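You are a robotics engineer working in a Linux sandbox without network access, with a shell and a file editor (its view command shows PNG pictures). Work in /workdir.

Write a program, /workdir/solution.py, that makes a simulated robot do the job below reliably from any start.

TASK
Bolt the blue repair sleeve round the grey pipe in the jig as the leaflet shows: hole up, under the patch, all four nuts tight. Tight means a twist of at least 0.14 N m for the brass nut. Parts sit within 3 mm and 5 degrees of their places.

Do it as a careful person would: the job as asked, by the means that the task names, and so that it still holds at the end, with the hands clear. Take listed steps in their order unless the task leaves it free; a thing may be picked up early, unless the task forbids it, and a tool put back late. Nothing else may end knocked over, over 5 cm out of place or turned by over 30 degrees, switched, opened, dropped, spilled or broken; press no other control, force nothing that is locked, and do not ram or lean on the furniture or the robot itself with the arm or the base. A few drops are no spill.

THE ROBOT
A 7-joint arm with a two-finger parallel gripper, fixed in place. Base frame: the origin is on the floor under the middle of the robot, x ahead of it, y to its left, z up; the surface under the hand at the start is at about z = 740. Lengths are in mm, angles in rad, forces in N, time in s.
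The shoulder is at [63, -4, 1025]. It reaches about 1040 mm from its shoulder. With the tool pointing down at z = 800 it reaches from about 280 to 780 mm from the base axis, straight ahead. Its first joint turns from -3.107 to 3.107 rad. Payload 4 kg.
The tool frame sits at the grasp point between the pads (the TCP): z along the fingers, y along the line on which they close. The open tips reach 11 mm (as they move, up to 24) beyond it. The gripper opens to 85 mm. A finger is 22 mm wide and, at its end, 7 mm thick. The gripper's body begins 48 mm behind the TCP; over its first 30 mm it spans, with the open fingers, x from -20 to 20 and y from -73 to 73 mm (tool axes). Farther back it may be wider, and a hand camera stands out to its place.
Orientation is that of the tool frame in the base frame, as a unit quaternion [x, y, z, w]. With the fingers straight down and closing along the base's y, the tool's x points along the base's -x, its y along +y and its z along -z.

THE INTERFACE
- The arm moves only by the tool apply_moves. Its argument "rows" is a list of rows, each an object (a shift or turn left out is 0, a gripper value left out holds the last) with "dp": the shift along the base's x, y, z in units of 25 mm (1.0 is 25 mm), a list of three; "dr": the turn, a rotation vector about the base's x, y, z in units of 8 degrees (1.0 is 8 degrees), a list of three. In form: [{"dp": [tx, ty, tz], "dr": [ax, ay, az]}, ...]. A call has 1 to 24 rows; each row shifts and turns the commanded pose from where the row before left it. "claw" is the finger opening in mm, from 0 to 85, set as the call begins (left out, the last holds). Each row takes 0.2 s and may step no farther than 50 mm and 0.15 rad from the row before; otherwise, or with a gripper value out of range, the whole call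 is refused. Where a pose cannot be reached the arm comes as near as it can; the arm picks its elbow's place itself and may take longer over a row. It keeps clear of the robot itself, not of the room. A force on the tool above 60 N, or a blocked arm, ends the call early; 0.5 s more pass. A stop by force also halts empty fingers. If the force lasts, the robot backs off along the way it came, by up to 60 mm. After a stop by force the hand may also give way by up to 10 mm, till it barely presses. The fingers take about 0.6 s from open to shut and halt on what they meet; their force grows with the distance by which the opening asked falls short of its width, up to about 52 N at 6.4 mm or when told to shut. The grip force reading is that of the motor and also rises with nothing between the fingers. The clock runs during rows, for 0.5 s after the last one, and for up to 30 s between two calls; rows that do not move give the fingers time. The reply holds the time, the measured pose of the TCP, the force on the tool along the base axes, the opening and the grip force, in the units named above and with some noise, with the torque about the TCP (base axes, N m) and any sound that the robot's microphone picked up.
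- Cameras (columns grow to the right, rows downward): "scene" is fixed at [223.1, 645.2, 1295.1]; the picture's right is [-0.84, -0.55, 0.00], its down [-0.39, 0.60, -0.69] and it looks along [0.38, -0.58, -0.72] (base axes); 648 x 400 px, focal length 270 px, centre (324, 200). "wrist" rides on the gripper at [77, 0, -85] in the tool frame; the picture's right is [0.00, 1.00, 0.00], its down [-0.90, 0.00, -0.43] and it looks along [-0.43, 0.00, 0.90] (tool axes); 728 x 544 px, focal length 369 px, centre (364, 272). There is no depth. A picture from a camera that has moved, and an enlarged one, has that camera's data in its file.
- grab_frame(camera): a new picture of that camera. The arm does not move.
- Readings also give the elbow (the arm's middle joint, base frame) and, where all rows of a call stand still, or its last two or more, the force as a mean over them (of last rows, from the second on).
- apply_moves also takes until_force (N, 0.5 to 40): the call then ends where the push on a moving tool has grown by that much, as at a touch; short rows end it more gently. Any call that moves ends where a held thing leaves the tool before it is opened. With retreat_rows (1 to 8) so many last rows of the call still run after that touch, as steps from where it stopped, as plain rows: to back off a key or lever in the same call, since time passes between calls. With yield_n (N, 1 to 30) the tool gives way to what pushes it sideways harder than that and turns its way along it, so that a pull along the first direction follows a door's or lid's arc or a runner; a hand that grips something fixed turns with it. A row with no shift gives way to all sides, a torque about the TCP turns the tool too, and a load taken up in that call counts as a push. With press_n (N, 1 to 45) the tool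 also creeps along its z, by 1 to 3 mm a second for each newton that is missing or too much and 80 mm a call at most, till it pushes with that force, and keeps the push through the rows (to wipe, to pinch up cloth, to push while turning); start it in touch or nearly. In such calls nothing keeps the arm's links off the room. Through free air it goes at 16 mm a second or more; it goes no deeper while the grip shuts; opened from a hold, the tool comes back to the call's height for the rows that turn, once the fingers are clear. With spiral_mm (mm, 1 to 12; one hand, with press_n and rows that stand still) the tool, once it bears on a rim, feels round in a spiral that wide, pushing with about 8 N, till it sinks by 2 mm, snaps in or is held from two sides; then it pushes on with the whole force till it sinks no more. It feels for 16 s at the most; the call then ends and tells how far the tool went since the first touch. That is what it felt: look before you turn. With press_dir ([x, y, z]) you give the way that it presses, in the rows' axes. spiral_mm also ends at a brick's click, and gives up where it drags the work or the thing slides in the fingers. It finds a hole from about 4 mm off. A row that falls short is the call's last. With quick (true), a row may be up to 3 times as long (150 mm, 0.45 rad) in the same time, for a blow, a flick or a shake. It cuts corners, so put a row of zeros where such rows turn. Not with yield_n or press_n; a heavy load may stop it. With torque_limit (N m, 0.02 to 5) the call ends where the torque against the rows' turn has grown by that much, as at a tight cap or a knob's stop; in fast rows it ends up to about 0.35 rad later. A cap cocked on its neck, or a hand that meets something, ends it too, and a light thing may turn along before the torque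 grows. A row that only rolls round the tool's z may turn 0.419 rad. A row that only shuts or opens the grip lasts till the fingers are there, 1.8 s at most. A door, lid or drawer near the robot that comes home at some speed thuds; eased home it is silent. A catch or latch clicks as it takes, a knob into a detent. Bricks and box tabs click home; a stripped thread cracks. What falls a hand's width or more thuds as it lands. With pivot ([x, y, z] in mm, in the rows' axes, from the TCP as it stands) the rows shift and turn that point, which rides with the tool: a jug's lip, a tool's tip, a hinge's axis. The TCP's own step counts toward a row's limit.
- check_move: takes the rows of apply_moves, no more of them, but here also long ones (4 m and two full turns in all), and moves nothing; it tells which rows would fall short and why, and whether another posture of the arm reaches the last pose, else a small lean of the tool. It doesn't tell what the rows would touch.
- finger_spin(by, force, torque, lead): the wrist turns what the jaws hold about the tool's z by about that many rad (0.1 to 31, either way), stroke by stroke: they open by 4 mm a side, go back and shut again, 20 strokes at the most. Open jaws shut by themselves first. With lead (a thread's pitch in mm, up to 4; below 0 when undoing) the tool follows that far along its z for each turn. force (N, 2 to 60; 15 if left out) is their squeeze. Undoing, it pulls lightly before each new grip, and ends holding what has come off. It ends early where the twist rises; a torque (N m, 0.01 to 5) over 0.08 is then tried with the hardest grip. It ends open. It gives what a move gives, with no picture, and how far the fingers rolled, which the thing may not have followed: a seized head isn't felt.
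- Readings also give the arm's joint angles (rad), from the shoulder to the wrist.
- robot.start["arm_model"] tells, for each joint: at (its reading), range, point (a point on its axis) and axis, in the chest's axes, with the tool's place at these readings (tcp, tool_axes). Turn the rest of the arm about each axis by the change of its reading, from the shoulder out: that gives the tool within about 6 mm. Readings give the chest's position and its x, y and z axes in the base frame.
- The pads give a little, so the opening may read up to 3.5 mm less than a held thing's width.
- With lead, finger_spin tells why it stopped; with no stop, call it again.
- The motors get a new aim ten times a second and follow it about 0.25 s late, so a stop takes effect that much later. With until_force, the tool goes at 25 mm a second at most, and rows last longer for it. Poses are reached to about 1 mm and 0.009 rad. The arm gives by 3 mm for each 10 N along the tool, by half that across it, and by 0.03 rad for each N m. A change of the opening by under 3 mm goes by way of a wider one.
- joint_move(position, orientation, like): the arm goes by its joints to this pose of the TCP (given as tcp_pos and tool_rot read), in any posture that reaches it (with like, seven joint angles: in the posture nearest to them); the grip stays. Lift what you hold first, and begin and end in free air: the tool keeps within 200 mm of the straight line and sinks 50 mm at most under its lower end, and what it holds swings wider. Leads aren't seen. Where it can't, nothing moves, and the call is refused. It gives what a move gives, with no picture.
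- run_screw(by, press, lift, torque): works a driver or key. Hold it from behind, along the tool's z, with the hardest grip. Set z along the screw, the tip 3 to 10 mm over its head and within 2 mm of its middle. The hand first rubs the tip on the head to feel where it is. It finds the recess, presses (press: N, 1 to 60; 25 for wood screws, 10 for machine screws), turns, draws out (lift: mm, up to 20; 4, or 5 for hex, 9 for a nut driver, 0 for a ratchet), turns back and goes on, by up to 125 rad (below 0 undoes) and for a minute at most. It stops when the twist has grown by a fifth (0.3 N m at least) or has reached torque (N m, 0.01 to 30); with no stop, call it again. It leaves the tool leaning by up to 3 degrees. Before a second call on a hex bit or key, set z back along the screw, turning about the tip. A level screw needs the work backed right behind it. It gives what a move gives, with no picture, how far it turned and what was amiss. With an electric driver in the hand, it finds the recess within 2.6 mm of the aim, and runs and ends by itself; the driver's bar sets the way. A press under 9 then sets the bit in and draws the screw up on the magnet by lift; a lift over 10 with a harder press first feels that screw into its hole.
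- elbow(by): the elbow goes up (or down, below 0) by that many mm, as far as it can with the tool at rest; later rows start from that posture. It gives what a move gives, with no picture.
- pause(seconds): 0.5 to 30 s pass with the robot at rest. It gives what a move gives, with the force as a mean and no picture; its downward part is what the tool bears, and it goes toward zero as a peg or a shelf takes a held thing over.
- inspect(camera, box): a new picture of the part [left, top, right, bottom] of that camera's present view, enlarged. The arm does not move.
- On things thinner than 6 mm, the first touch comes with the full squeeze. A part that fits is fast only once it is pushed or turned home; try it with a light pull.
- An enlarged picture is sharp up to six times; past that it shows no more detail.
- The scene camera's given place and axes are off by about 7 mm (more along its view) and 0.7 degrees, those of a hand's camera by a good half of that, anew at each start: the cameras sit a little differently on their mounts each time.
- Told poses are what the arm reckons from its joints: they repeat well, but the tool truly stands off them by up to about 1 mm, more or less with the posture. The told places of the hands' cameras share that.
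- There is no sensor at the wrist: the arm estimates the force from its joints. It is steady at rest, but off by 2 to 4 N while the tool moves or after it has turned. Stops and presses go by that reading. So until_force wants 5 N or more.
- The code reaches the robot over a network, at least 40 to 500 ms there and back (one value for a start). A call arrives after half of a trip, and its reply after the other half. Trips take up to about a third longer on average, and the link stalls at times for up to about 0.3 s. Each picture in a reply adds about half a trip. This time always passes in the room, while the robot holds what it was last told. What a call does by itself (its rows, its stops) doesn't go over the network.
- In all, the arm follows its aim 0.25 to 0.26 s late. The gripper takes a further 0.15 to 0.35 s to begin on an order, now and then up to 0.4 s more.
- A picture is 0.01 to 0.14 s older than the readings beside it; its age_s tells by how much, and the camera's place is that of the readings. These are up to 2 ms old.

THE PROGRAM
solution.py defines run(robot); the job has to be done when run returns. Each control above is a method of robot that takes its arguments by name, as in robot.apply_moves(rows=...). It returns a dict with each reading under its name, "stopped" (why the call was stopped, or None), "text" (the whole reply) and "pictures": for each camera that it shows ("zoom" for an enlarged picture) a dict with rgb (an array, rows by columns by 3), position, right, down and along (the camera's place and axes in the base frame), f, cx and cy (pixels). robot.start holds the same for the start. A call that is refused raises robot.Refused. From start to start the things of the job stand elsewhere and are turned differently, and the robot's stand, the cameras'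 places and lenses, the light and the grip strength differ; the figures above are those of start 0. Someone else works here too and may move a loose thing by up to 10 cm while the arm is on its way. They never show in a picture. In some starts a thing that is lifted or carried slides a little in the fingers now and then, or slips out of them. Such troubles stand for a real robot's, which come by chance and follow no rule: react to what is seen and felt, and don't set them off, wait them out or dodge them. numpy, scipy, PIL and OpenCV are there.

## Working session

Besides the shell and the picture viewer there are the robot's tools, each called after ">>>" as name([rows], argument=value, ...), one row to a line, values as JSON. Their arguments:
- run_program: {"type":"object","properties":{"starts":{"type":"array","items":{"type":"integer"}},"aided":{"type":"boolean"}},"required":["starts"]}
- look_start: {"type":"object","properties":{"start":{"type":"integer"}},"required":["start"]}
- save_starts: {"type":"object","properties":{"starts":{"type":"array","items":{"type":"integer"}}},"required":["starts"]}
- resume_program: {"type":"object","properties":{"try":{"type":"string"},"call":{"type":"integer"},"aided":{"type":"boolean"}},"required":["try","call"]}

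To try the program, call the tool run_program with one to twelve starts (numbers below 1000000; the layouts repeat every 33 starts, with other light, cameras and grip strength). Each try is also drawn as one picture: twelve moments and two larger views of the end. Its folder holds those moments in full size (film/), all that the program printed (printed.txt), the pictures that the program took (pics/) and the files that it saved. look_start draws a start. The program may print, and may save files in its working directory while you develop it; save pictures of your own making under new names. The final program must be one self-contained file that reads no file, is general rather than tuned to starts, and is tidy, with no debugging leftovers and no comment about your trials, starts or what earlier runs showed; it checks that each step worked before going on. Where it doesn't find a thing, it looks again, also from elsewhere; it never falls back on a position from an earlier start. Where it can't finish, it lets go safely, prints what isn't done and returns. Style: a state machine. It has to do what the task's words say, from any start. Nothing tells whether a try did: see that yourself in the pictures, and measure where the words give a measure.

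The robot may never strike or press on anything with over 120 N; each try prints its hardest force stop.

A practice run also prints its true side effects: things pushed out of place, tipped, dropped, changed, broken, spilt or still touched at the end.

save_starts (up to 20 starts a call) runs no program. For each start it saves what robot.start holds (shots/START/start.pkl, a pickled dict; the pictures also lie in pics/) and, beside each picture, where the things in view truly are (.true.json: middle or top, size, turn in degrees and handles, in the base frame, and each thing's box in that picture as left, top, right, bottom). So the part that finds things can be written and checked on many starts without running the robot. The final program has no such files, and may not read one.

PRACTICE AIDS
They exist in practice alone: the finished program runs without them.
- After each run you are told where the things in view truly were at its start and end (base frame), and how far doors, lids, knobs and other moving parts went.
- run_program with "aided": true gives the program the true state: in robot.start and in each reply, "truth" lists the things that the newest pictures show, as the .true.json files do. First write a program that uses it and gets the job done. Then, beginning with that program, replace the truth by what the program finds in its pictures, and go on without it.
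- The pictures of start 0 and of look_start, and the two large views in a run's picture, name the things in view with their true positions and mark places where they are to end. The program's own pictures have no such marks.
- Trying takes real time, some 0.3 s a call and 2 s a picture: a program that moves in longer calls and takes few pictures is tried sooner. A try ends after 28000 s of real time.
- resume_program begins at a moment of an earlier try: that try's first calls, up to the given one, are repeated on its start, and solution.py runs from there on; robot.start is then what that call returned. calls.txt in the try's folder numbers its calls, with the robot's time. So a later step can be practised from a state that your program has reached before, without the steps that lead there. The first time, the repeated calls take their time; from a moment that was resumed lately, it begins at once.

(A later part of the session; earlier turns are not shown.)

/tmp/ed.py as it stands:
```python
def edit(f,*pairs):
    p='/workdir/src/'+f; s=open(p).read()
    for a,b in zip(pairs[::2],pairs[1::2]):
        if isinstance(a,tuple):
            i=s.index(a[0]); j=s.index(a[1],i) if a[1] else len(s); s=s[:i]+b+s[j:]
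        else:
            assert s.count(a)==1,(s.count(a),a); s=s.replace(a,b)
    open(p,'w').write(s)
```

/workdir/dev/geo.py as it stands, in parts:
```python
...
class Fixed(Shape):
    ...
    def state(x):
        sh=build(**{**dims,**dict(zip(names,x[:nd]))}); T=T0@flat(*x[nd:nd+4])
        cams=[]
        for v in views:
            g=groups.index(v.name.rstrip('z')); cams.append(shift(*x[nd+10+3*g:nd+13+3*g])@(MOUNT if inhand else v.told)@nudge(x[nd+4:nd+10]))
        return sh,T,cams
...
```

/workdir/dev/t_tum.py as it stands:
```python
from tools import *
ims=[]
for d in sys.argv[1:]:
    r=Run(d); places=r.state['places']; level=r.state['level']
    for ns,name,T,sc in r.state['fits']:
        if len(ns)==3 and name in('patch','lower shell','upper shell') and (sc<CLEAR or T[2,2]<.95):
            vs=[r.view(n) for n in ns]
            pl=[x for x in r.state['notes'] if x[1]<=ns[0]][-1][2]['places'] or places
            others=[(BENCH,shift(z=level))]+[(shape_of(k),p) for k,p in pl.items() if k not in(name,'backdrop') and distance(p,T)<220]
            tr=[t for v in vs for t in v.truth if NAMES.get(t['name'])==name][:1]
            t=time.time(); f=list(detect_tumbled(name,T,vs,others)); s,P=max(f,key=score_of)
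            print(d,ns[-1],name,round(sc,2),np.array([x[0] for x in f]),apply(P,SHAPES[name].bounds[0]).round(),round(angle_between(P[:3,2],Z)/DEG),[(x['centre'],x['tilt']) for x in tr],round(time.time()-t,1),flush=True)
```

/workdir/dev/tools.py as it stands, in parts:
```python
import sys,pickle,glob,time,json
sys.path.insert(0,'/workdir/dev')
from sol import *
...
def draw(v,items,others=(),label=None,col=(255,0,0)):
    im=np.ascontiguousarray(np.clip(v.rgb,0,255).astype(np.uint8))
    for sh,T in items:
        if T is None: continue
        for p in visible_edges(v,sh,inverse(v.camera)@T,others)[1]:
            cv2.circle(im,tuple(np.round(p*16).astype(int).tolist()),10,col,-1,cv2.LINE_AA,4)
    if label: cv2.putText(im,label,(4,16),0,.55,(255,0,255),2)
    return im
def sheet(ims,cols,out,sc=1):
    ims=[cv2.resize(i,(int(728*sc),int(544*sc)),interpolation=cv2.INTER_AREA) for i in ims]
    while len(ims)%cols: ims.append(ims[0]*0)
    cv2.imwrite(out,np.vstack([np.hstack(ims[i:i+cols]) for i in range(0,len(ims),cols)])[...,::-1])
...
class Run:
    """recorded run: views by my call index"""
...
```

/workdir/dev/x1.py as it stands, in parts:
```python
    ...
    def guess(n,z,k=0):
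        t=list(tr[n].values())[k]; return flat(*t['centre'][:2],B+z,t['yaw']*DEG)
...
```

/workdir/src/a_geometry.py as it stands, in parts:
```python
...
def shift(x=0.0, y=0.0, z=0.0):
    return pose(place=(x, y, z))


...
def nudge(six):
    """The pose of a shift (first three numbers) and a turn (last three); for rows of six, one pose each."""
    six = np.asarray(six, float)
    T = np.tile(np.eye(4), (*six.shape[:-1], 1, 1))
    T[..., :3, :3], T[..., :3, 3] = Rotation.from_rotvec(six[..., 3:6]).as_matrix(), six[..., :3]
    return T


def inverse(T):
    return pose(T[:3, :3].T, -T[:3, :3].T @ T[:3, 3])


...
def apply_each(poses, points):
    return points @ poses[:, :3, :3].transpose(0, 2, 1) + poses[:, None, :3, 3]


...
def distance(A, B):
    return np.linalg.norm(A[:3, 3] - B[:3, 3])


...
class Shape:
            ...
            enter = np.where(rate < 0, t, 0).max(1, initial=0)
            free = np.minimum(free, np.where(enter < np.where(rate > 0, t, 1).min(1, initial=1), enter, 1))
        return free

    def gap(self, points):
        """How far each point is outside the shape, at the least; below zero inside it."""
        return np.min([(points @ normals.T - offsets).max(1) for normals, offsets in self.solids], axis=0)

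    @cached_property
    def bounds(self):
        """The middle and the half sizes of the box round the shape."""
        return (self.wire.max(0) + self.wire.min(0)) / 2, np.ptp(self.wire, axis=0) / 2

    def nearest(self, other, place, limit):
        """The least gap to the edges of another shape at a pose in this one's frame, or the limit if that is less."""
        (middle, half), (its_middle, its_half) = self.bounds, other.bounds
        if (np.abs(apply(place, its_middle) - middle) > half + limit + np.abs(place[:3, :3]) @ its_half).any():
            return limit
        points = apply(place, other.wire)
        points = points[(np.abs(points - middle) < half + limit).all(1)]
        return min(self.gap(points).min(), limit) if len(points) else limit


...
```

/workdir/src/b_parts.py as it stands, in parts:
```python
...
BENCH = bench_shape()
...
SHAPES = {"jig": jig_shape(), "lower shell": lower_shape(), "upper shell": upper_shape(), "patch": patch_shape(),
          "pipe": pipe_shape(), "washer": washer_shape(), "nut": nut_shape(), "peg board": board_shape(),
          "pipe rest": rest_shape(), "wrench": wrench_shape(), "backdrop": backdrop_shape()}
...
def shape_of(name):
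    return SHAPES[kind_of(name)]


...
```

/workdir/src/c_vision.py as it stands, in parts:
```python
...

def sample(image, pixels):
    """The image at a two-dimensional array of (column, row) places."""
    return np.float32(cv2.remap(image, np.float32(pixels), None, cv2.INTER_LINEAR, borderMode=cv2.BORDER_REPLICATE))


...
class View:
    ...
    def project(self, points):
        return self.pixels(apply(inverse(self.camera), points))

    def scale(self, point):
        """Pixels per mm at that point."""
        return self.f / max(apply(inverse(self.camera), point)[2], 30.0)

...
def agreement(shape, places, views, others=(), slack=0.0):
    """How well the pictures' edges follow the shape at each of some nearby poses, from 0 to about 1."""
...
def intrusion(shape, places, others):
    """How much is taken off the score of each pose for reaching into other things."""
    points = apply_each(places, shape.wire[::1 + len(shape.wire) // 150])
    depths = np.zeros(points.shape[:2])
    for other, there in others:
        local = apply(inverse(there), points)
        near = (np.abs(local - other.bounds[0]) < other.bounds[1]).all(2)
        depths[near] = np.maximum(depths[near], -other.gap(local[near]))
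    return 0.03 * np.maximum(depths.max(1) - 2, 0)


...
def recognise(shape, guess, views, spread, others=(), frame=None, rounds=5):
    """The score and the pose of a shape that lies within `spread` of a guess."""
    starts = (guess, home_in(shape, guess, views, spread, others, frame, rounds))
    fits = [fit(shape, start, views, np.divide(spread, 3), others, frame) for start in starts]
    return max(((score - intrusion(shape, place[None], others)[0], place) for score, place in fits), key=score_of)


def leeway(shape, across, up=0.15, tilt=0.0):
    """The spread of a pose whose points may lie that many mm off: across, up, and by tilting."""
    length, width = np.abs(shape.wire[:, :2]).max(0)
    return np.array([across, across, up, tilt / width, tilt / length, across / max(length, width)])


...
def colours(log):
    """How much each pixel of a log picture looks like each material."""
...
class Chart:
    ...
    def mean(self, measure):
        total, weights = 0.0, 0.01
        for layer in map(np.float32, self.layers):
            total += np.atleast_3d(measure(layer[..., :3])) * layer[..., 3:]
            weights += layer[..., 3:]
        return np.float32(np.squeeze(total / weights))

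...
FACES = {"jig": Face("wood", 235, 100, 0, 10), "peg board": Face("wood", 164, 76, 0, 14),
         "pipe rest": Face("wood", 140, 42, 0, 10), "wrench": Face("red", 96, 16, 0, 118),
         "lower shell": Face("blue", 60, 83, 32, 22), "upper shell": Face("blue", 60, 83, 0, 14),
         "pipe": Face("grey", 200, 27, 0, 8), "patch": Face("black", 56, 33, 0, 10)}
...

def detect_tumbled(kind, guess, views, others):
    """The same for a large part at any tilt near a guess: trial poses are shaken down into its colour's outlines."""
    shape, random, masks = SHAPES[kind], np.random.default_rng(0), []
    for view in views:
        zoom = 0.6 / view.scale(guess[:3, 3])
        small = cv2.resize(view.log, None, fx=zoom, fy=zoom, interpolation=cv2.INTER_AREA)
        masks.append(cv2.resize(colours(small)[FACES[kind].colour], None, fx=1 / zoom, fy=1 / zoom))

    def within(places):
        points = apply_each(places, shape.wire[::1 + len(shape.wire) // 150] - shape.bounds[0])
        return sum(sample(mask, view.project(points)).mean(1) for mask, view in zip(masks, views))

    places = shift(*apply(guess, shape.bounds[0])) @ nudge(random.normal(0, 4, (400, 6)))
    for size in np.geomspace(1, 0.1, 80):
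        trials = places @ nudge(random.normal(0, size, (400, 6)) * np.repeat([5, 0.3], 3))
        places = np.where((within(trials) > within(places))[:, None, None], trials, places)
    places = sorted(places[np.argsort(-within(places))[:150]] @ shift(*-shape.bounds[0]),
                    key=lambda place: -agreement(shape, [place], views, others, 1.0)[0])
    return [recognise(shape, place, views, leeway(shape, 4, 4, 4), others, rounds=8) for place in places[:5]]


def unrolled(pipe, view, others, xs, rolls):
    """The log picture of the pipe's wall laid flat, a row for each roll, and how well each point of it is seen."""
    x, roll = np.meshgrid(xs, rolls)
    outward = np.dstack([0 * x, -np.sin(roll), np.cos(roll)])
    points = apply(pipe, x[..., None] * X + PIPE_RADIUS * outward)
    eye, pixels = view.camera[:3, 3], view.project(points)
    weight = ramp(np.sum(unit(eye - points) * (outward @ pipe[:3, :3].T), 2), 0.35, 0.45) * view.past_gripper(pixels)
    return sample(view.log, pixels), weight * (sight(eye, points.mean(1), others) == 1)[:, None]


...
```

```bash
cd /workdir/dev; export OMP_NUM_THREADS=1 OPENBLAS_NUM_THREADS=1
cat > /tmp/e1.py <<'E'
import sys; sys.path.insert(0,'/workdir/dev')
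from ed import edit
edit('c_vision.py',('def detect_tumbled','\n\ndef unrolled'),'''def detect_tumbled(kind, guess, views, others):
    """The same for a large part at any tilt near a guess: trial poses are shaken down into its colour's outlines."""
    def merit(places):
        points = apply_each(places, shape.sketch)
        inside = [sample(mask, view.project(points), cv2.BORDER_CONSTANT) for mask, view in zip(masks, views)]
        return np.mean(inside, axis=(0, 2)) - intrusion(shape, places, others)

    shape, random, masks = SHAPES[kind], np.random.default_rng(0), []
    for view in views:
        zoom = 0.6 / view.scale(guess[:3, 3])
        small = cv2.resize(view.log, None, fx=zoom, fy=zoom, interpolation=cv2.INTER_AREA)
        masks.append(cv2.resize(colours(small)[FACES[kind].colour], None, fx=1 / zoom, fy=1 / zoom) ** 0.5)
    middle = shift(*shape.bounds[0])
    places, merits = guess @ middle @ nudge(random.normal(0, 4, (400, 6))) @ inverse(middle), -np.inf
    for size in np.geomspace(1, 0.1, 100):
        trials = places @ middle @ nudge(random.normal(0, size, (400, 6)) * np.repeat([5, 0.3], 3)) @ inverse(middle)
        new = merit(trials)
        places, merits = np.where((new > merits)[:, None, None], trials, places), np.maximum(new, merits)
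    places = sorted(places[np.argsort(-merits)[:150]], key=lambda it: -agreement(shape, [it], views, others, 1.0)[0])
    return [recognise(shape, place, views, leeway(shape, 4, 4, 4), others, rounds=8) for place in places[:5]]
''',
'apply_each(places, shape.wire[::1 + len(shape.wire) // 150])','apply_each(places, shape.sketch)',
'def sample(image, pixels):','def sample(image, pixels, border=cv2.BORDER_REPLICATE):',
'borderMode=cv2.BORDER_REPLICATE','borderMode=border')
edit('a_geometry.py','''    def nearest(''','''    @cached_property
    def sketch(self):
        """Some points from all over the shape."""
        return self.wire[::1 + len(self.wire) // 150]

    def nearest(''')
E
python3 /tmp/e1.py; ../build.sh
sed -i 's/    for ns,name,T,sc in r.state\[.fits.\]:/    for ns,name,T,sc in r.state["fits"][:int(os.environ.get("N",999))]:/' t_tum.py
(N=38 timeout 550 python3 t_tum.py 011_start76;  timeout 550 python3 t_tum.py 012_start109 ) > /tmp/o1 &
N=34 timeout 550 python3 t_tum.py 014_start176; timeout 500 python3 t_tum.py 011_start74 012_start113 012_start101; wait; cat /tmp/o1
```

```text
014_start176 116 patch 0.21 [0.24 0.14 0.15 0.16 0.22] [231. 165. 769.] 100 [([484.0, 209.0, 766.0], 115)] 2.6
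014_start176 126 patch 0.29 [0.6  0.6  0.6  0.6  0.35] [484. 209. 765.] 116 [([484.0, 209.0, 766.0], 115)] 5.5
014_start176 134 patch 0.29 [0.56 0.56 0.56 0.56 0.28] [485. 209. 765.] 116 [([484.0, 209.0, 766.0], 115)] 5.6
014_start176 162 patch 0.28 [0.59 0.59 0.59 0.59 0.59] [484. 209. 765.] 116 [([484.0, 209.0, 766.0], 115)] 5.6
014_start176 170 patch 0.27 [0.57 0.57 0.57 0.57 0.57] [485. 209. 765.] 116 [([484.0, 209.0, 766.0], 115)] 6.0
014_start176 176 patch 0.24 [0.22 0.21 0.25 0.2  0.23] [638. 728. 751.] 109 [([484.0, 209.0, 766.0], 115)] 2.0
014_start176 188 patch 0.25 [0.15 0.21 0.16 0.22 0.16] [227. 168. 781.] 93 [([484.0, 209.0, 766.0], 115)] 2.9
014_start176 198 patch 0.27 [0.57 0.57 0.57 0.57 0.24] [484. 209. 765.] 116 [([484.0, 209.0, 766.0], 115)] 6.0
014_start176 206 patch 0.26 [0.56 0.56 0.56 0.32 0.56] [484. 209. 765.] 116 [([484.0, 209.0, 766.0], 115)] 6.1
014_start176 232 patch 0.23 [0.51 0.51 0.51 0.51 0.36] [484. 209. 765.] 116 [([484.0, 209.0, 766.0], 115)] 5.7
014_start176 240 patch 0.29 [0.52 0.36 0.52 0.52 0.52] [485. 209. 765.] 116 [([484.0, 209.0, 766.0], 115)] 6.0
014_start176 248 patch 0.28 [0.58 0.58 0.58 0.58 0.58] [484. 209. 765.] 116 [([484.0, 209.0, 766.0], 115)] 5.9
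014_start176 264 patch 0.29 [0.26 0.54 0.54 0.3  0.54] [485. 209. 766.] 116 [([484.0, 209.0, 766.0], 115)] 6.2
014_start176 272 patch 0.33 [0.42 0.42 0.42 0.42 0.42] [484. 210. 766.] 116 [([484.0, 209.0, 766.0], 115)] 6.6
014_start176 280 patch 0.31 [0.45 0.45 0.45 0.32 0.21] [484. 209. 765.] 116 [([484.0, 209.0, 766.0], 115)] 6.4
014_start176 306 patch 0.27 [0.59 0.59 0.59 0.59 0.59] [484. 209. 765.] 116 [([484.0, 209.0, 766.0], 115)] 7.0
014_start176 312 patch 0.2 [0.13 0.17 0.12 0.13 0.11] [686. 723. 784.] 45 [([484.0, 209.0, 766.0], 115)] 2.3
014_start176 320 patch 0.26 [0.49 0.48 0.49 0.48 0.49] [484. 209. 766.] 116 [([484.0, 209.0, 766.0], 115)] 7.1
011_start74 105 lower shell 0.63 [0.15 0.14 0.64 0.13 0.16] [509. 212. 778.] 18 [([508.0, 211.0, 779.0], 18)] 12.8
011_start74 210 upper shell 0.01 [0.1  0.05 0.04 0.03 0.05] [479.  46. 786.] 105 [([433.0, 39.0, 750.0], 0)] 8.9
012_start113 79 lower shell 0.49 [0.09 0.17 0.11 0.09 0.09] [521.  95. 766.] 8 [([523.0, 94.0, 766.0], 0)] 10.4
012_start113 160 patch 0.12 [0.23 0.37 0.31 0.27 0.15] [450. 400. 772.] 111 [([432.0, 421.0, 748.0], 0)] 5.6
012_start113 190 patch 0.16 [0.5  0.47 0.3  0.32 0.38] [426. 377. 775.] 88 [([439.0, 356.0, 748.0], 0)] 4.3
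012_start113 247 upper shell 0.23 [0.17 0.09 0.08 0.1  0.12] [606.  77. 770.] 139 [([633.0, 72.0, 750.0], 0)] 7.5
012_start101 197 patch 0.24 [0.37 0.42 0.4  0.27 0.29] [389. 364. 785.] 113 [([470.0, 310.0, 748.0], 0)] 3.8
011_start76 148 patch 0.36 [0.61 0.38 0.39 0.42 0.61] [469. 474. 747.] 166 [([468.0, 475.0, 747.0], 166)] 5.1
011_start76 156 patch 0.33 [0.66 0.41 0.66 0.65 0.66] [469. 474. 747.] 166 [([468.0, 475.0, 747.0], 166)] 5.3
011_start76 164 patch 0.3 [0.41 0.65 0.65 0.65 0.65] [469. 474. 747.] 167 [([468.0, 475.0, 747.0], 166)] 5.3
011_start76 192 patch 0.36 [0.4  0.5  0.39 0.65 0.66] [469. 474. 747.] 166 [([468.0, 475.0, 747.0], 166)] 5.4
011_start76 200 patch 0.28 [0.14 0.15 0.19 0.16 0.1 ] [469. 474. 771.] 95 [([468.0, 475.0, 747.0], 166)] 5.4
011_start76 208 patch 0.28 [0.59 0.6  0.32 0.6  0.6 ] [469. 474. 748.] 165 [([468.0, 475.0, 747.0], 166)] 5.6
011_start76 220 patch 0.33 [0.67 0.43 0.45 0.43 0.45] [469. 474. 747.] 166 [([468.0, 475.0, 747.0], 166)] 5.5
011_start76 226 patch 0.35 [0.55 0.55 0.42 0.4  0.44] [469. 474. 747.] 169 [([468.0, 475.0, 747.0], 166)] 5.4
011_start76 232 patch 0.22 [0.12 0.12 0.19 0.15 0.12] [472. 471. 770.] 86 [([468.0, 475.0, 747.0], 166)] 5.3
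011_start76 258 patch 0.42 [0.64 0.64 0.46 0.46 0.43] [469. 474. 748.] 166 [([468.0, 475.0, 747.0], 166)] 5.7
011_start76 266 patch 0.29 [0.58 0.6  0.6  0.42 0.42] [469. 474. 748.] 165 [([468.0, 475.0, 747.0], 166)] 5.5
011_start76 274 patch 0.28 [0.63 0.42 0.46 0.46 0.44] [469. 474. 747.] 166 [([468.0, 475.0, 747.0], 166)] 5.8
011_start76 286 patch 0.34 [0.37 0.67 0.4  0.43 0.51] [469. 474. 748.] 166 [([468.0, 475.0, 747.0], 166)] 6.1
011_start76 292 patch 0.23 [0.14 0.13 0.14 0.16 0.16] [471. 473. 771.] 99 [([468.0, 475.0, 747.0], 166)] 5.8
011_start76 298 patch 0.22 [0.65 0.47 0.47 0.41 0.48] [469. 474. 748.] 166 [([468.0, 475.0, 747.0], 166)] 6.5
012_start109 146 patch 0.35 [0.62 0.5  0.5  0.62 0.62] [551. 455. 756.] 161 [([550.0, 455.0, 756.0], 161)] 7.5
012_start109 152 patch 0.28 [0.6  0.33 0.36 0.36 0.31] [551. 455. 757.] 161 [([550.0, 455.0, 756.0], 161)] 7.3
012_start109 160 patch 0.35 [0.16 0.13 0.25 0.15 0.12] [539. 457. 771.] 78 [([550.0, 455.0, 756.0], 161)] 7.5
012_start109 186 patch 0.3 [0.16 0.16 0.2  0.16 0.15] [551. 457. 761.] 44 [([550.0, 455.0, 756.0], 161)] 7.1
012_start109 194 patch 0.22 [0.17 0.13 0.18 0.13 0.14] [564. 448. 780.] 68 [([550.0, 455.0, 756.0], 161)] 7.8
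012_start109 200 patch 0.31 [0.18 0.14 0.2  0.2  0.14] [542. 453. 769.] 91 [([550.0, 455.0, 756.0], 161)] 7.7
012_start109 214 patch 0.31 [0.44 0.65 0.37 0.32 0.44] [551. 455. 756.] 161 [([550.0, 455.0, 756.0], 161)] 7.3
012_start109 220 patch 0.47 [0.31 0.31 0.31 0.61 0.3 ] [551. 455. 756.] 161 [([550.0, 455.0, 756.0], 161)] 7.7
012_start109 254 patch 0.58 [0.61 0.62 0.62 0.61 0.62] [409. 445. 768.] 90 [([408.0, 445.0, 768.0], 90)] 6.3
012_start109 325 upper shell 0.66 [0.66 0.66 0.66 0.66 0.66] [567. 322. 774.] 35 [([566.0, 321.0, 774.0], 34)] 12.0
012_start109 345 upper shell 0.66 [0.66 0.66 0.66 0.66 0.42] [567. 321. 774.] 35 [([566.0, 321.0, 774.0], 35)] 12.2
```

```bash
cd /workdir/dev; export OMP_NUM_THREADS=1 OPENBLAS_NUM_THREADS=1
cat > /tmp/m.py <<'E'
import sys; sys.path.insert(0,'/workdir/dev')
from tools import *
ims=[]
for d,n in (('012_start113',190),('012_start101',197),('012_start109',186)):
  r=Run(d)
  for ns,name,T,sc in r.state['fits']:
    if ns[-1]==n:
        vs=[r.view(n) for n in ns]; pl=[x for x in r.state['notes'] if x[1]<=ns[0]][-1][2]['places']
        others=[(BENCH,shift(z=r.state['level']))]+[(shape_of(k),p) for k,p in pl.items() if k not in(name,'backdrop') and distance(p,T)<220]
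        s,P=max(detect_tumbled(name,T,vs,others),key=score_of); sh=SHAPES[name]
        ims+=[draw(v,[(sh,P)],others) for v in vs]
sheet(ims,3,'/workdir/pics/m.png',.6)
E
python3 /tmp/m.py; cat ../src/d_arm.py
```

```text
# ---------------------------------------------------------------- the arm

class Trouble(Exception):
    """A step did not work."""


class Stuck(Trouble):
    """A step did not work, and is not likely to the next time."""


def pointing(heading, lean=(0, 0, 0), place=(0, 0, 0)):
    """A tool pose: fingers down and the camera toward the heading, then turned by the rotation vector `lean`."""
    return shift(*place) @ turn(lean) @ turn(heading * Z) @ turn(np.pi * X)


def lean_of(tool):
    return swing(-Z, tool[:3, 2])


def heading_of(tool):
    return yaw_of(turn(-lean_of(tool)) @ tool)


class Arm:
    """Moves the tool, and takes the wrist camera's pictures. Poses are those that the pictures go by."""

    def __init__(self, robot):
        self.robot = robot
        self.reading = robot.start
        self.mount = Mount()
        self.bias = np.zeros(3)
        self.aim = self.tool
        model = robot.start["arm_model"]
        column, shoulder, _, elbow, _, wrist, _ = np.array(model["point"])
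        self.shoulder = np.add(robot.start["chest position"], [*column[:2], shoulder[2]])
        links = np.diff([shoulder, elbow, wrist, model["tcp"]], axis=0)
        self.upper_arm, self.forearm, self.hand = np.linalg.norm(links, axis=1)

    @property
    def tool(self):
        return pose(Rotation.from_quat(self.reading["tool_rot"]).as_matrix(), self.reading["tcp_pos"] + self.bias)

    @property
    def opening(self):
        return float(np.clip(self.reading["gripper_width"], 0, 86))

    @property
    def joints(self):
        return self.reading["joint angles"]

    def register(self, views):
        """Learns, from views in two headings, how the camera's told poses go with the tool's."""
        slopes = np.vstack([np.c_[np.eye(3), view.told_tool[:3, :3]] for view in views])
        offsets = np.concatenate([(view.hand - view.told_tool)[:3, 3] for view in views])
        in_room, on_tool = np.linalg.lstsq(slopes, offsets, rcond=0.2)[0].reshape(2, 3)
        self.bias, self.aim = self.bias + in_room, shift(*in_room) @ self.aim
        self.mount.told = self.mount.pose = shift(*on_tool) @ self.mount.told

    def to_wrist(self, tool):
        return tool[:3, 3] - self.hand * tool[:3, 2] - self.shoulder

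    def wrist(self, tool):
        """The angles of the last three joints at a pose, with the elbow up."""
        way = self.to_wrist(tool)
        span, hinge = np.linalg.norm(way), unit(np.cross(Z, way))
        bend = np.arccos(min((span ** 2 + self.forearm ** 2 - self.upper_arm ** 2) / (2 * span * self.forearm), 1))
        forearm = unit(apply(turn(bend * hinge), way))
        axes = np.array([np.cross(hinge, forearm), hinge, forearm]) @ tool[:3, :3]
        return np.arctan2(axes[1, 2], axes[0, 2]), np.arccos(axes[2, 2]), np.arctan2(axes[2, 1], axes[2, 0])

    def roll(self, tool=None):
        """The angle of the last joint at a pose, or at the present one."""
        if tool is None:
            return self.joints[6] + wrap(self.roll(self.aim) - self.joints[6])
        return self.wrist(tool)[2]

    def spans(self, tool, spare=8.0):
        return np.linalg.norm(self.to_wrist(tool)) < self.upper_arm + self.forearm - spare

    def reaches(self, tool):
        """Whether the arm gets there with some way to spare, and with its wrist so bent that it cannot flip over."""
        way, (twist, bend, roll) = self.to_wrist(tool), self.wrist(tool)
        return (self.spans(tool) and self.spans(raised(tool, 20), 5) and np.hypot(*way[:2]) > 250
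                and abs(twist) < 1.3 and 0.35 < bend < 1.95 and abs(roll) < 162 * DEG)

    def within_reach(self, tool, pivot=None):
        """The pose, leant toward the robot about the pivot as far as it takes to reach it."""
        pivot = tool[:3, 3] if pivot is None else pivot
        axis = unit(np.cross(pivot - self.shoulder, Z))
        leant = (about(pivot, lean * DEG * axis) @ tool for lean in range(50))
        return next(filter(self.spans, leant), tool)

    def viewpoint(self, target, roll, away):
        """The tool pose that shows the target, clear of the fingers, from that far away."""
        tool = pointing(roll + np.arctan2(*(target - self.shoulder)[1::-1]))
        sight = self.mount.pose[:3, 3] + away * apply(turn(-15 * DEG * Y), Z)
        return self.within_reach(shift(*(target - apply(tool, sight))) @ tool, target)

    def call(self, control, **arguments):
        """Runs a control that moves the arm its own way."""
        self.reading = getattr(self.robot, control)(**arguments)
        self.aim = self.tool
        return self.reading

    def follow(self, poses, step=40.0, rest=0, **options):
        """Goes straight from pose to pose, `step` mm a row at most; tells whether nothing stopped it."""
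        rows, last = [], self.aim
        for target in poses:
            way, twist = target[:3, 3] - last[:3, 3], turn_between(last, target)
            count = int(max(np.linalg.norm(way) / step, np.linalg.norm(twist) / 0.14)) + 1
            rows += [{"dp": (way / count / 25).tolist(), "dr": (twist / count / (8 * DEG)).tolist()}] * count
            last = target
        rows += [{}] * rest
        for first in range(0, len(rows), 24):
            self.call("apply_moves", rows=rows[first:first + 24], **options)
            if self.reading["stopped"] or "out of reach" in self.reading["text"]:
                return False
        self.aim = last
        return True

    def move(self, *poses, **options):
        if not self.follow(poses, **options):
            raise Trouble(f"the arm stopped ({self.reading['stopped'] or 'out of reach'})")

    def claw(self, opening):
        self.follow([], rest=3, claw=float(np.clip(opening, 0, FULLY_OPEN)))

    def look(self, points=None, margin=8.0):
        """A picture; with points, the part round them enlarged."""
        if points is None:
            picture = self.robot.grab_frame(camera="wrist")["pictures"]["wrist"]
        else:
            whole = self.robot.start["pictures"]["wrist"]
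            size = np.array(whole["rgb"].shape[1::-1])
            seen = apply(inverse(self.tool @ self.mount.pose), points)
            depth = np.maximum(seen[:, 2:], 30)
            pixels = np.vstack([(seen[:, :2] + s * margin) / depth for s in SIDES]) * whole["f"] + size / 2
            half = size * np.clip((np.ptp(pixels, axis=0) / size).max(), 1 / 6, 1) / 2
            middle = np.clip((pixels.min(0) + pixels.max(0)) / 2, half, size - half)
            box = np.r_[middle - half, middle + half].round().astype(int).tolist()
            picture = self.robot.inspect(camera="wrist", box=box)["pictures"]["zoom"]
        return View(picture, self.tool, self.opening, self.mount)

    def sweep(self, target, height, step):
        """The poses of a way to above the target, no lower than the height, with the last joint within its range."""
        ends = [np.r_[T[:2, 3], max(T[2, 3], height), lean_of(T), roll]
                for T, roll in ((self.aim, self.roll()), (target, self.roll(target)))]
        change = ends[1] - ends[0]
        rows = np.linspace(*ends, int(max(np.linalg.norm(change[:3]) / step, np.linalg.norm(change[3:]) / 0.13)) + 2)
        return [self.within_reach(pointing(roll - self.roll(pointing(0, lean, place)), lean, place))
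                for place, lean, roll in zip(rows[:, :3], rows[:, 3:6], rows[:, 6])]

    def fly(self, poses, **options):
        """A move through free air; at its end the elbow is up, and the aim is drawn toward the measured pose."""
        self.move(*poses, rest=1, **options)
        if abs(self.joints[2]) > 0.5:
            aim = self.aim
            self.call("elbow", by=200)
            self.move(aim, rest=1)
        way, twist = (self.tool - self.aim)[:3, 3], turn_between(self.aim, self.tool)
        self.aim = shift(*0.3 * way) @ about(self.aim[:3, 3], 0.3 * twist) @ self.aim

    def feel(self, target, force):
        """Goes slowly to the target, or until something is in the way."""
        self.follow([target], step=5, until_force=force)
```

View /workdir/pics/m.png

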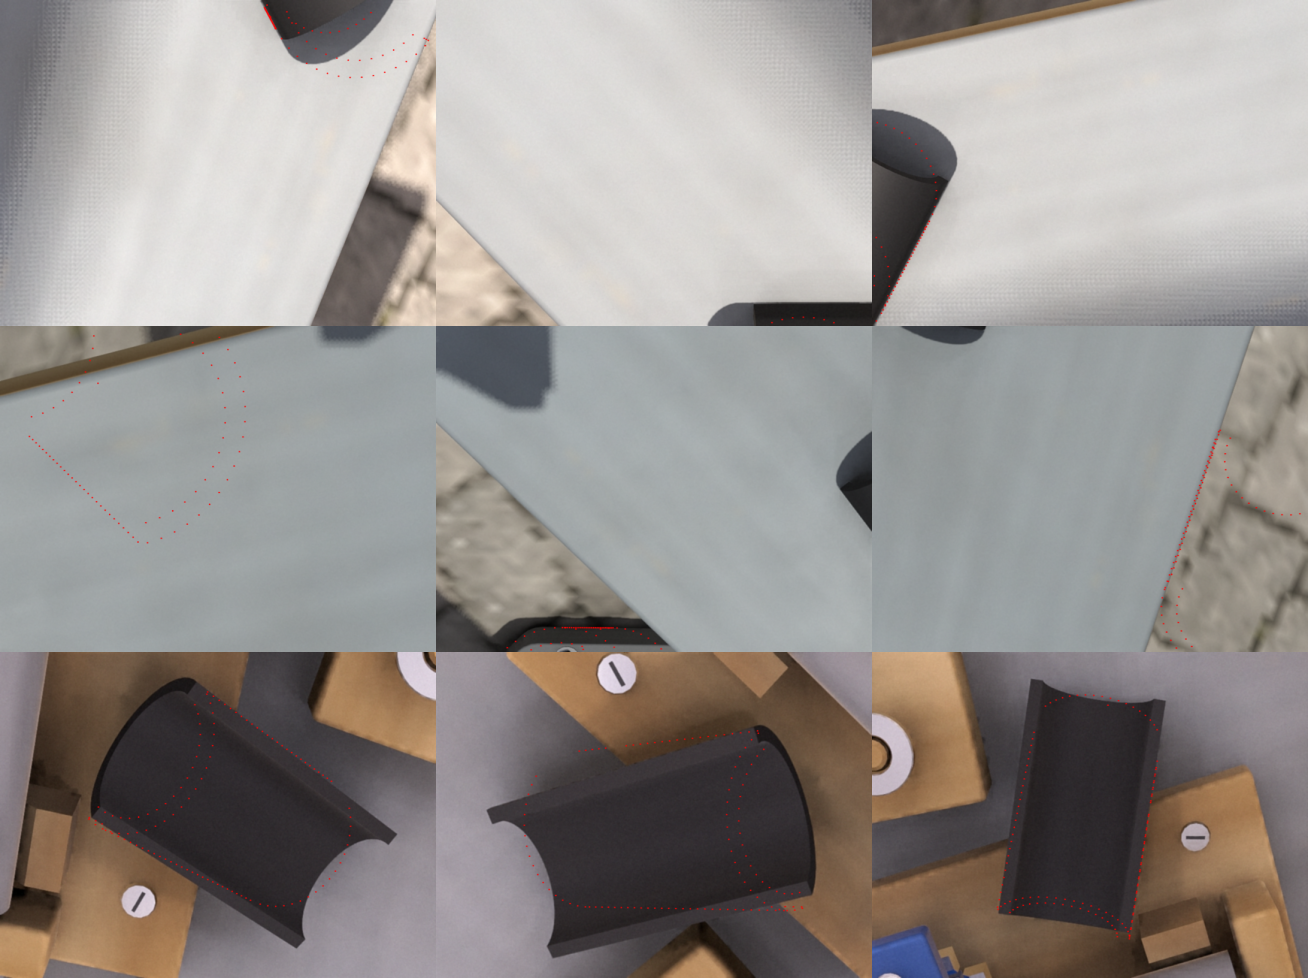

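```bash
cd /workdir/dev; export OMP_NUM_THREADS=1 OPENBLAS_NUM_THREADS=1
cat > /tmp/m.py <<'E'
import sys; sys.path.insert(0,'/workdir/dev')
from tools import *
ims=[]
for d,n in (('012_start109',186),('011_start76',200),('011_start74',105)):
  r=Run(d)
  for ns,name,T,sc in r.state['fits']:
    if ns[-1]==n:
        vs=[r.view(n) for n in ns]
        for v in vs:
          ims.append(v.rgb)
          for k in (.6,.4):
            zoom=k/v.scale(T[:3,3]); small=cv2.resize(v.log,None,fx=zoom,fy=zoom,interpolation=cv2.INTER_AREA)
            m=cv2.resize(colours(small)[FACES[name].colour],None,fx=1/zoom,fy=1/zoom)**.5; ims.append(np.uint8(np.dstack([m]*3)*255))
sheet(ims,9,'/workdir/pics/m.png',.25)
E
python3 /tmp/m.py
```

```text
(no output)
```

View /workdir/pics/m.png

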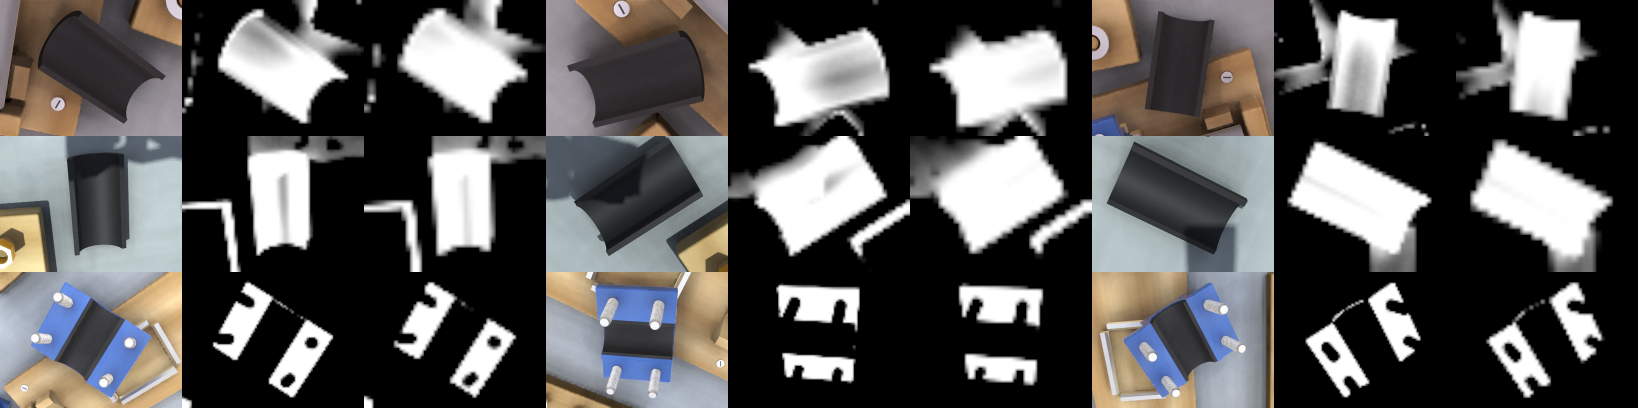

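```bash
cd /workdir/dev; export OMP_NUM_THREADS=1 OPENBLAS_NUM_THREADS=1
cat > /tmp/e1.py <<'E'
import sys; sys.path.insert(0,'/workdir/dev')
from ed import edit
edit('c_vision.py',('def detect_tumbled','\n\ndef unrolled'),'''def detect_tumbled(kind, guess, views, others):
    """The same for a large part at any tilt near a guess: trial poses are shaken till they fill its colour's areas."""
    def merit(places):
        points, filled = apply_each(places, shape.sketch), 0
        for view, mask in zip(views, masks):
            pixels = view.project(points)
            spans = np.linalg.svd(pixels - pixels.mean(1, keepdims=True), compute_uv=False) / view.f
            filled += spans.prod(1) ** 0.5 * (sample(mask, pixels, cv2.BORDER_CONSTANT).mean(1) - 0.4)
        return filled / (1 + 3 * intrusion(shape, places, others))

    shape, random, masks = SHAPES[kind], np.random.default_rng(0), []
    for view in views:
        zoom = 0.5 / view.scale(guess[:3, 3])
        small = cv2.resize(view.log, None, fx=zoom, fy=zoom, interpolation=cv2.INTER_AREA)
        masks.append(cv2.resize(colours(small)[FACES[kind].colour], None, fx=1 / zoom, fy=1 / zoom) ** 0.5)
    middle = shift(*shape.bounds[0])
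    places, merits = guess @ middle @ nudge(random.normal(0, 4, (400, 6))) @ inverse(middle), 0
    for size in np.geomspace(1, 0.1, 100):
        trials = places @ middle @ nudge(random.normal(0, size, (400, 6)) * np.repeat([5, 0.3], 3)) @ inverse(middle)
        new = merit(trials)
        places, merits = np.where((new > merits)[:, None, None], trials, places), np.maximum(new, merits)
    best = sorted(places[merits > np.median(merits)], key=lambda place: -agreement(shape, [place], views, others, 1)[0])
    return [recognise(shape, place, views, leeway(shape, 4, 4, 4), others, rounds=8) for place in best[:5]]
''')
E
python3 /tmp/e1.py; ../build.sh
sed -i 's/f=list(detect_tumbled(name,T,vs,others));/f=list(detect_tumbled(name,T,vs,others)) or [(0,T)];/' t_tum.py
(N=38 timeout 550 python3 t_tum.py 011_start76;  timeout 550 python3 t_tum.py 012_start109 ) > /tmp/o1 &
N=34 timeout 550 python3 t_tum.py 014_start176; timeout 500 python3 t_tum.py 011_start74 012_start113 012_start101; wait; cat /tmp/o1
```

```text
014_start176 116 patch 0.21 [0.25 0.16 0.16 0.22 0.15] [232. 171. 767.] 100 [([484.0, 209.0, 766.0], 115)] 3.6
014_start176 126 patch 0.29 [0.59 0.59 0.6  0.59 0.6 ] [484. 209. 765.] 116 [([484.0, 209.0, 766.0], 115)] 7.3
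014_start176 134 patch 0.29 [0.56 0.56 0.56 0.56 0.56] [485. 209. 765.] 116 [([484.0, 209.0, 766.0], 115)] 7.0
014_start176 162 patch 0.28 [0.59 0.59 0.59 0.59 0.59] [484. 209. 765.] 116 [([484.0, 209.0, 766.0], 115)] 7.3
014_start176 170 patch 0.27 [0.57 0.57 0.57 0.57 0.57] [485. 209. 765.] 116 [([484.0, 209.0, 766.0], 115)] 6.2
014_start176 176 patch 0.24 [0.23 0.15 0.23 0.23 0.2 ] [647. 733. 751.] 16 [([484.0, 209.0, 766.0], 115)] 2.3
014_start176 188 patch 0.25 [0.1  0.27 0.15 0.18 0.18] [235. 177. 770.] 99 [([484.0, 209.0, 766.0], 115)] 3.1
014_start176 198 patch 0.27 [0.57 0.57 0.57 0.57 0.57] [484. 209. 765.] 116 [([484.0, 209.0, 766.0], 115)] 6.4
014_start176 206 patch 0.26 [0.56 0.56 0.3  0.56 0.56] [484. 209. 765.] 116 [([484.0, 209.0, 766.0], 115)] 8.2
014_start176 232 patch 0.23 [0.51 0.51 0.51 0.51 0.51] [484. 209. 765.] 116 [([484.0, 209.0, 766.0], 115)] 7.4
014_start176 240 patch 0.29 [0.52 0.52 0.52 0.52 0.52] [485. 209. 765.] 116 [([484.0, 209.0, 766.0], 115)] 7.8
014_start176 248 patch 0.28 [0.58 0.58 0.58 0.58 0.58] [484. 209. 765.] 116 [([484.0, 209.0, 766.0], 115)] 8.0
014_start176 264 patch 0.29 [0.54 0.54 0.54 0.54 0.54] [484. 209. 766.] 116 [([484.0, 209.0, 766.0], 115)] 7.8
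014_start176 272 patch 0.33 [0.42 0.42 0.42 0.42 0.42] [484. 209. 766.] 116 [([484.0, 209.0, 766.0], 115)] 8.1
014_start176 280 patch 0.31 [0.45 0.45 0.45 0.45 0.45] [484. 209. 765.] 117 [([484.0, 209.0, 766.0], 115)] 7.9
014_start176 306 patch 0.27 [0.59 0.59 0.59 0.59 0.59] [484. 209. 765.] 116 [([484.0, 209.0, 766.0], 115)] 7.4
014_start176 312 patch 0.2 [0.15 0.13 0.12 0.11 0.15] [684. 735. 757.] 39 [([484.0, 209.0, 766.0], 115)] 2.5
014_start176 320 patch 0.26 [0.49 0.49 0.49 0.49 0.49] [484. 209. 766.] 116 [([484.0, 209.0, 766.0], 115)] 7.7
011_start74 105 lower shell 0.63 [0.11 0.11 0.11 0.07 0.07] [510. 213. 774.] 19 [([508.0, 211.0, 779.0], 18)] 13.1
011_start74 210 upper shell 0.01 [0] [511.  78. 766.] 19 [([433.0, 39.0, 750.0], 0)] 3.5
012_start113 79 lower shell 0.49 [0.11 0.2  0.15 0.5  0.09] [522.  95. 765.] 0 [([523.0, 94.0, 766.0], 0)] 10.9
012_start113 160 patch 0.12 [0] [473. 384. 745.] 0 [([432.0, 421.0, 748.0], 0)] 2.9
012_start113 190 patch 0.16 [0] [448. 407. 759.] 65 [([439.0, 356.0, 748.0], 0)] 2.5
012_start113 247 upper shell 0.23 [-1.09  0.07 -0.04 -0.02  0.2 ] [607.  78. 780.] 99 [([633.0, 72.0, 750.0], 0)] 5.8
012_start101 197 patch 0.24 [0] [411. 379. 747.] 2 [([470.0, 310.0, 748.0], 0)] 2.1
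011_start76 148 patch 0.36 [0.61 0.61 0.61 0.61 0.37] [469. 474. 747.] 166 [([468.0, 475.0, 747.0], 166)] 6.7
011_start76 156 patch 0.33 [0.66 0.66 0.65 0.42 0.66] [469. 474. 747.] 166 [([468.0, 475.0, 747.0], 166)] 7.0
011_start76 164 patch 0.3 [0.65 0.65 0.55 0.65 0.65] [469. 474. 747.] 167 [([468.0, 475.0, 747.0], 166)] 6.7
011_start76 192 patch 0.36 [0.38 0.65 0.65 0.65 0.65] [469. 474. 747.] 166 [([468.0, 475.0, 747.0], 166)] 6.7
011_start76 200 patch 0.28 [0.57 0.57 0.57 0.55 0.33] [469. 474. 748.] 166 [([468.0, 475.0, 747.0], 166)] 5.9
011_start76 208 patch 0.28 [0.6 0.6 0.6 0.6 0.6] [469. 474. 748.] 165 [([468.0, 475.0, 747.0], 166)] 6.0
011_start76 220 patch 0.33 [0.67 0.67 0.57 0.57 0.67] [469. 474. 747.] 166 [([468.0, 475.0, 747.0], 166)] 6.4
011_start76 226 patch 0.35 [0.63 0.63 0.63 0.63 0.63] [469. 474. 748.] 166 [([468.0, 475.0, 747.0], 166)] 7.6
011_start76 232 patch 0.22 [0.48 0.34 0.57 0.57 0.32] [469. 474. 748.] 166 [([468.0, 475.0, 747.0], 166)] 7.2
011_start76 258 patch 0.42 [0.64 0.64 0.64 0.63 0.64] [469. 474. 748.] 166 [([468.0, 475.0, 747.0], 166)] 7.2
011_start76 266 patch 0.29 [0.6  0.58 0.36 0.58 0.47] [469. 474. 748.] 165 [([468.0, 475.0, 747.0], 166)] 7.2
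011_start76 274 patch 0.28 [0.66 0.46 0.66 0.66 0.66] [469. 474. 747.] 166 [([468.0, 475.0, 747.0], 166)] 7.4
011_start76 286 patch 0.34 [0.67 0.67 0.67 0.67 0.37] [469. 474. 748.] 166 [([468.0, 475.0, 747.0], 166)] 7.6
011_start76 292 patch 0.23 [0.66 0.49 0.56 0.66 0.21] [469. 474. 748.] 166 [([468.0, 475.0, 747.0], 166)] 7.5
011_start76 298 patch 0.22 [0.65 0.65 0.65 0.65 0.53] [469. 474. 748.] 166 [([468.0, 475.0, 747.0], 166)] 6.8
012_start109 146 patch 0.35 [0.62 0.62 0.62 0.62 0.62] [551. 455. 756.] 161 [([550.0, 455.0, 756.0], 161)] 8.0
012_start109 152 patch 0.28 [0.6 0.6 0.6 0.6 0.6] [551. 455. 757.] 161 [([550.0, 455.0, 756.0], 161)] 8.3
012_start109 160 patch 0.35 [0.65 0.65 0.65 0.65 0.34] [551. 455. 756.] 161 [([550.0, 455.0, 756.0], 161)] 7.7
012_start109 186 patch 0.3 [0.65 0.65 0.65 0.65 0.65] [551. 455. 756.] 161 [([550.0, 455.0, 756.0], 161)] 7.8
012_start109 194 patch 0.22 [0.61 0.16 0.21 0.23 0.17] [551. 455. 756.] 161 [([550.0, 455.0, 756.0], 161)] 8.2
012_start109 200 patch 0.31 [0.66 0.65 0.66 0.65 0.66] [551. 455. 757.] 161 [([550.0, 455.0, 756.0], 161)] 7.5
012_start109 214 patch 0.31 [0.66 0.65 0.65 0.65 0.66] [551. 455. 756.] 161 [([550.0, 455.0, 756.0], 161)] 7.7
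012_start109 220 patch 0.47 [0.61 0.61 0.61 0.61 0.61] [551. 455. 756.] 161 [([550.0, 455.0, 756.0], 161)] 8.3
012_start109 254 patch 0.58 [0.61 0.61 0.62 0.62 0.62] [409. 445. 768.] 90 [([408.0, 445.0, 768.0], 90)] 6.6
012_start109 325 upper shell 0.66 [0.66 0.66 0.66 0.66 0.66] [567. 322. 774.] 35 [([566.0, 321.0, 774.0], 34)] 11.7
012_start109 345 upper shell 0.66 [0.66 0.66 0.66 0.66 0.66] [567. 321. 774.] 35 [([566.0, 321.0, 774.0], 35)] 12.3
```

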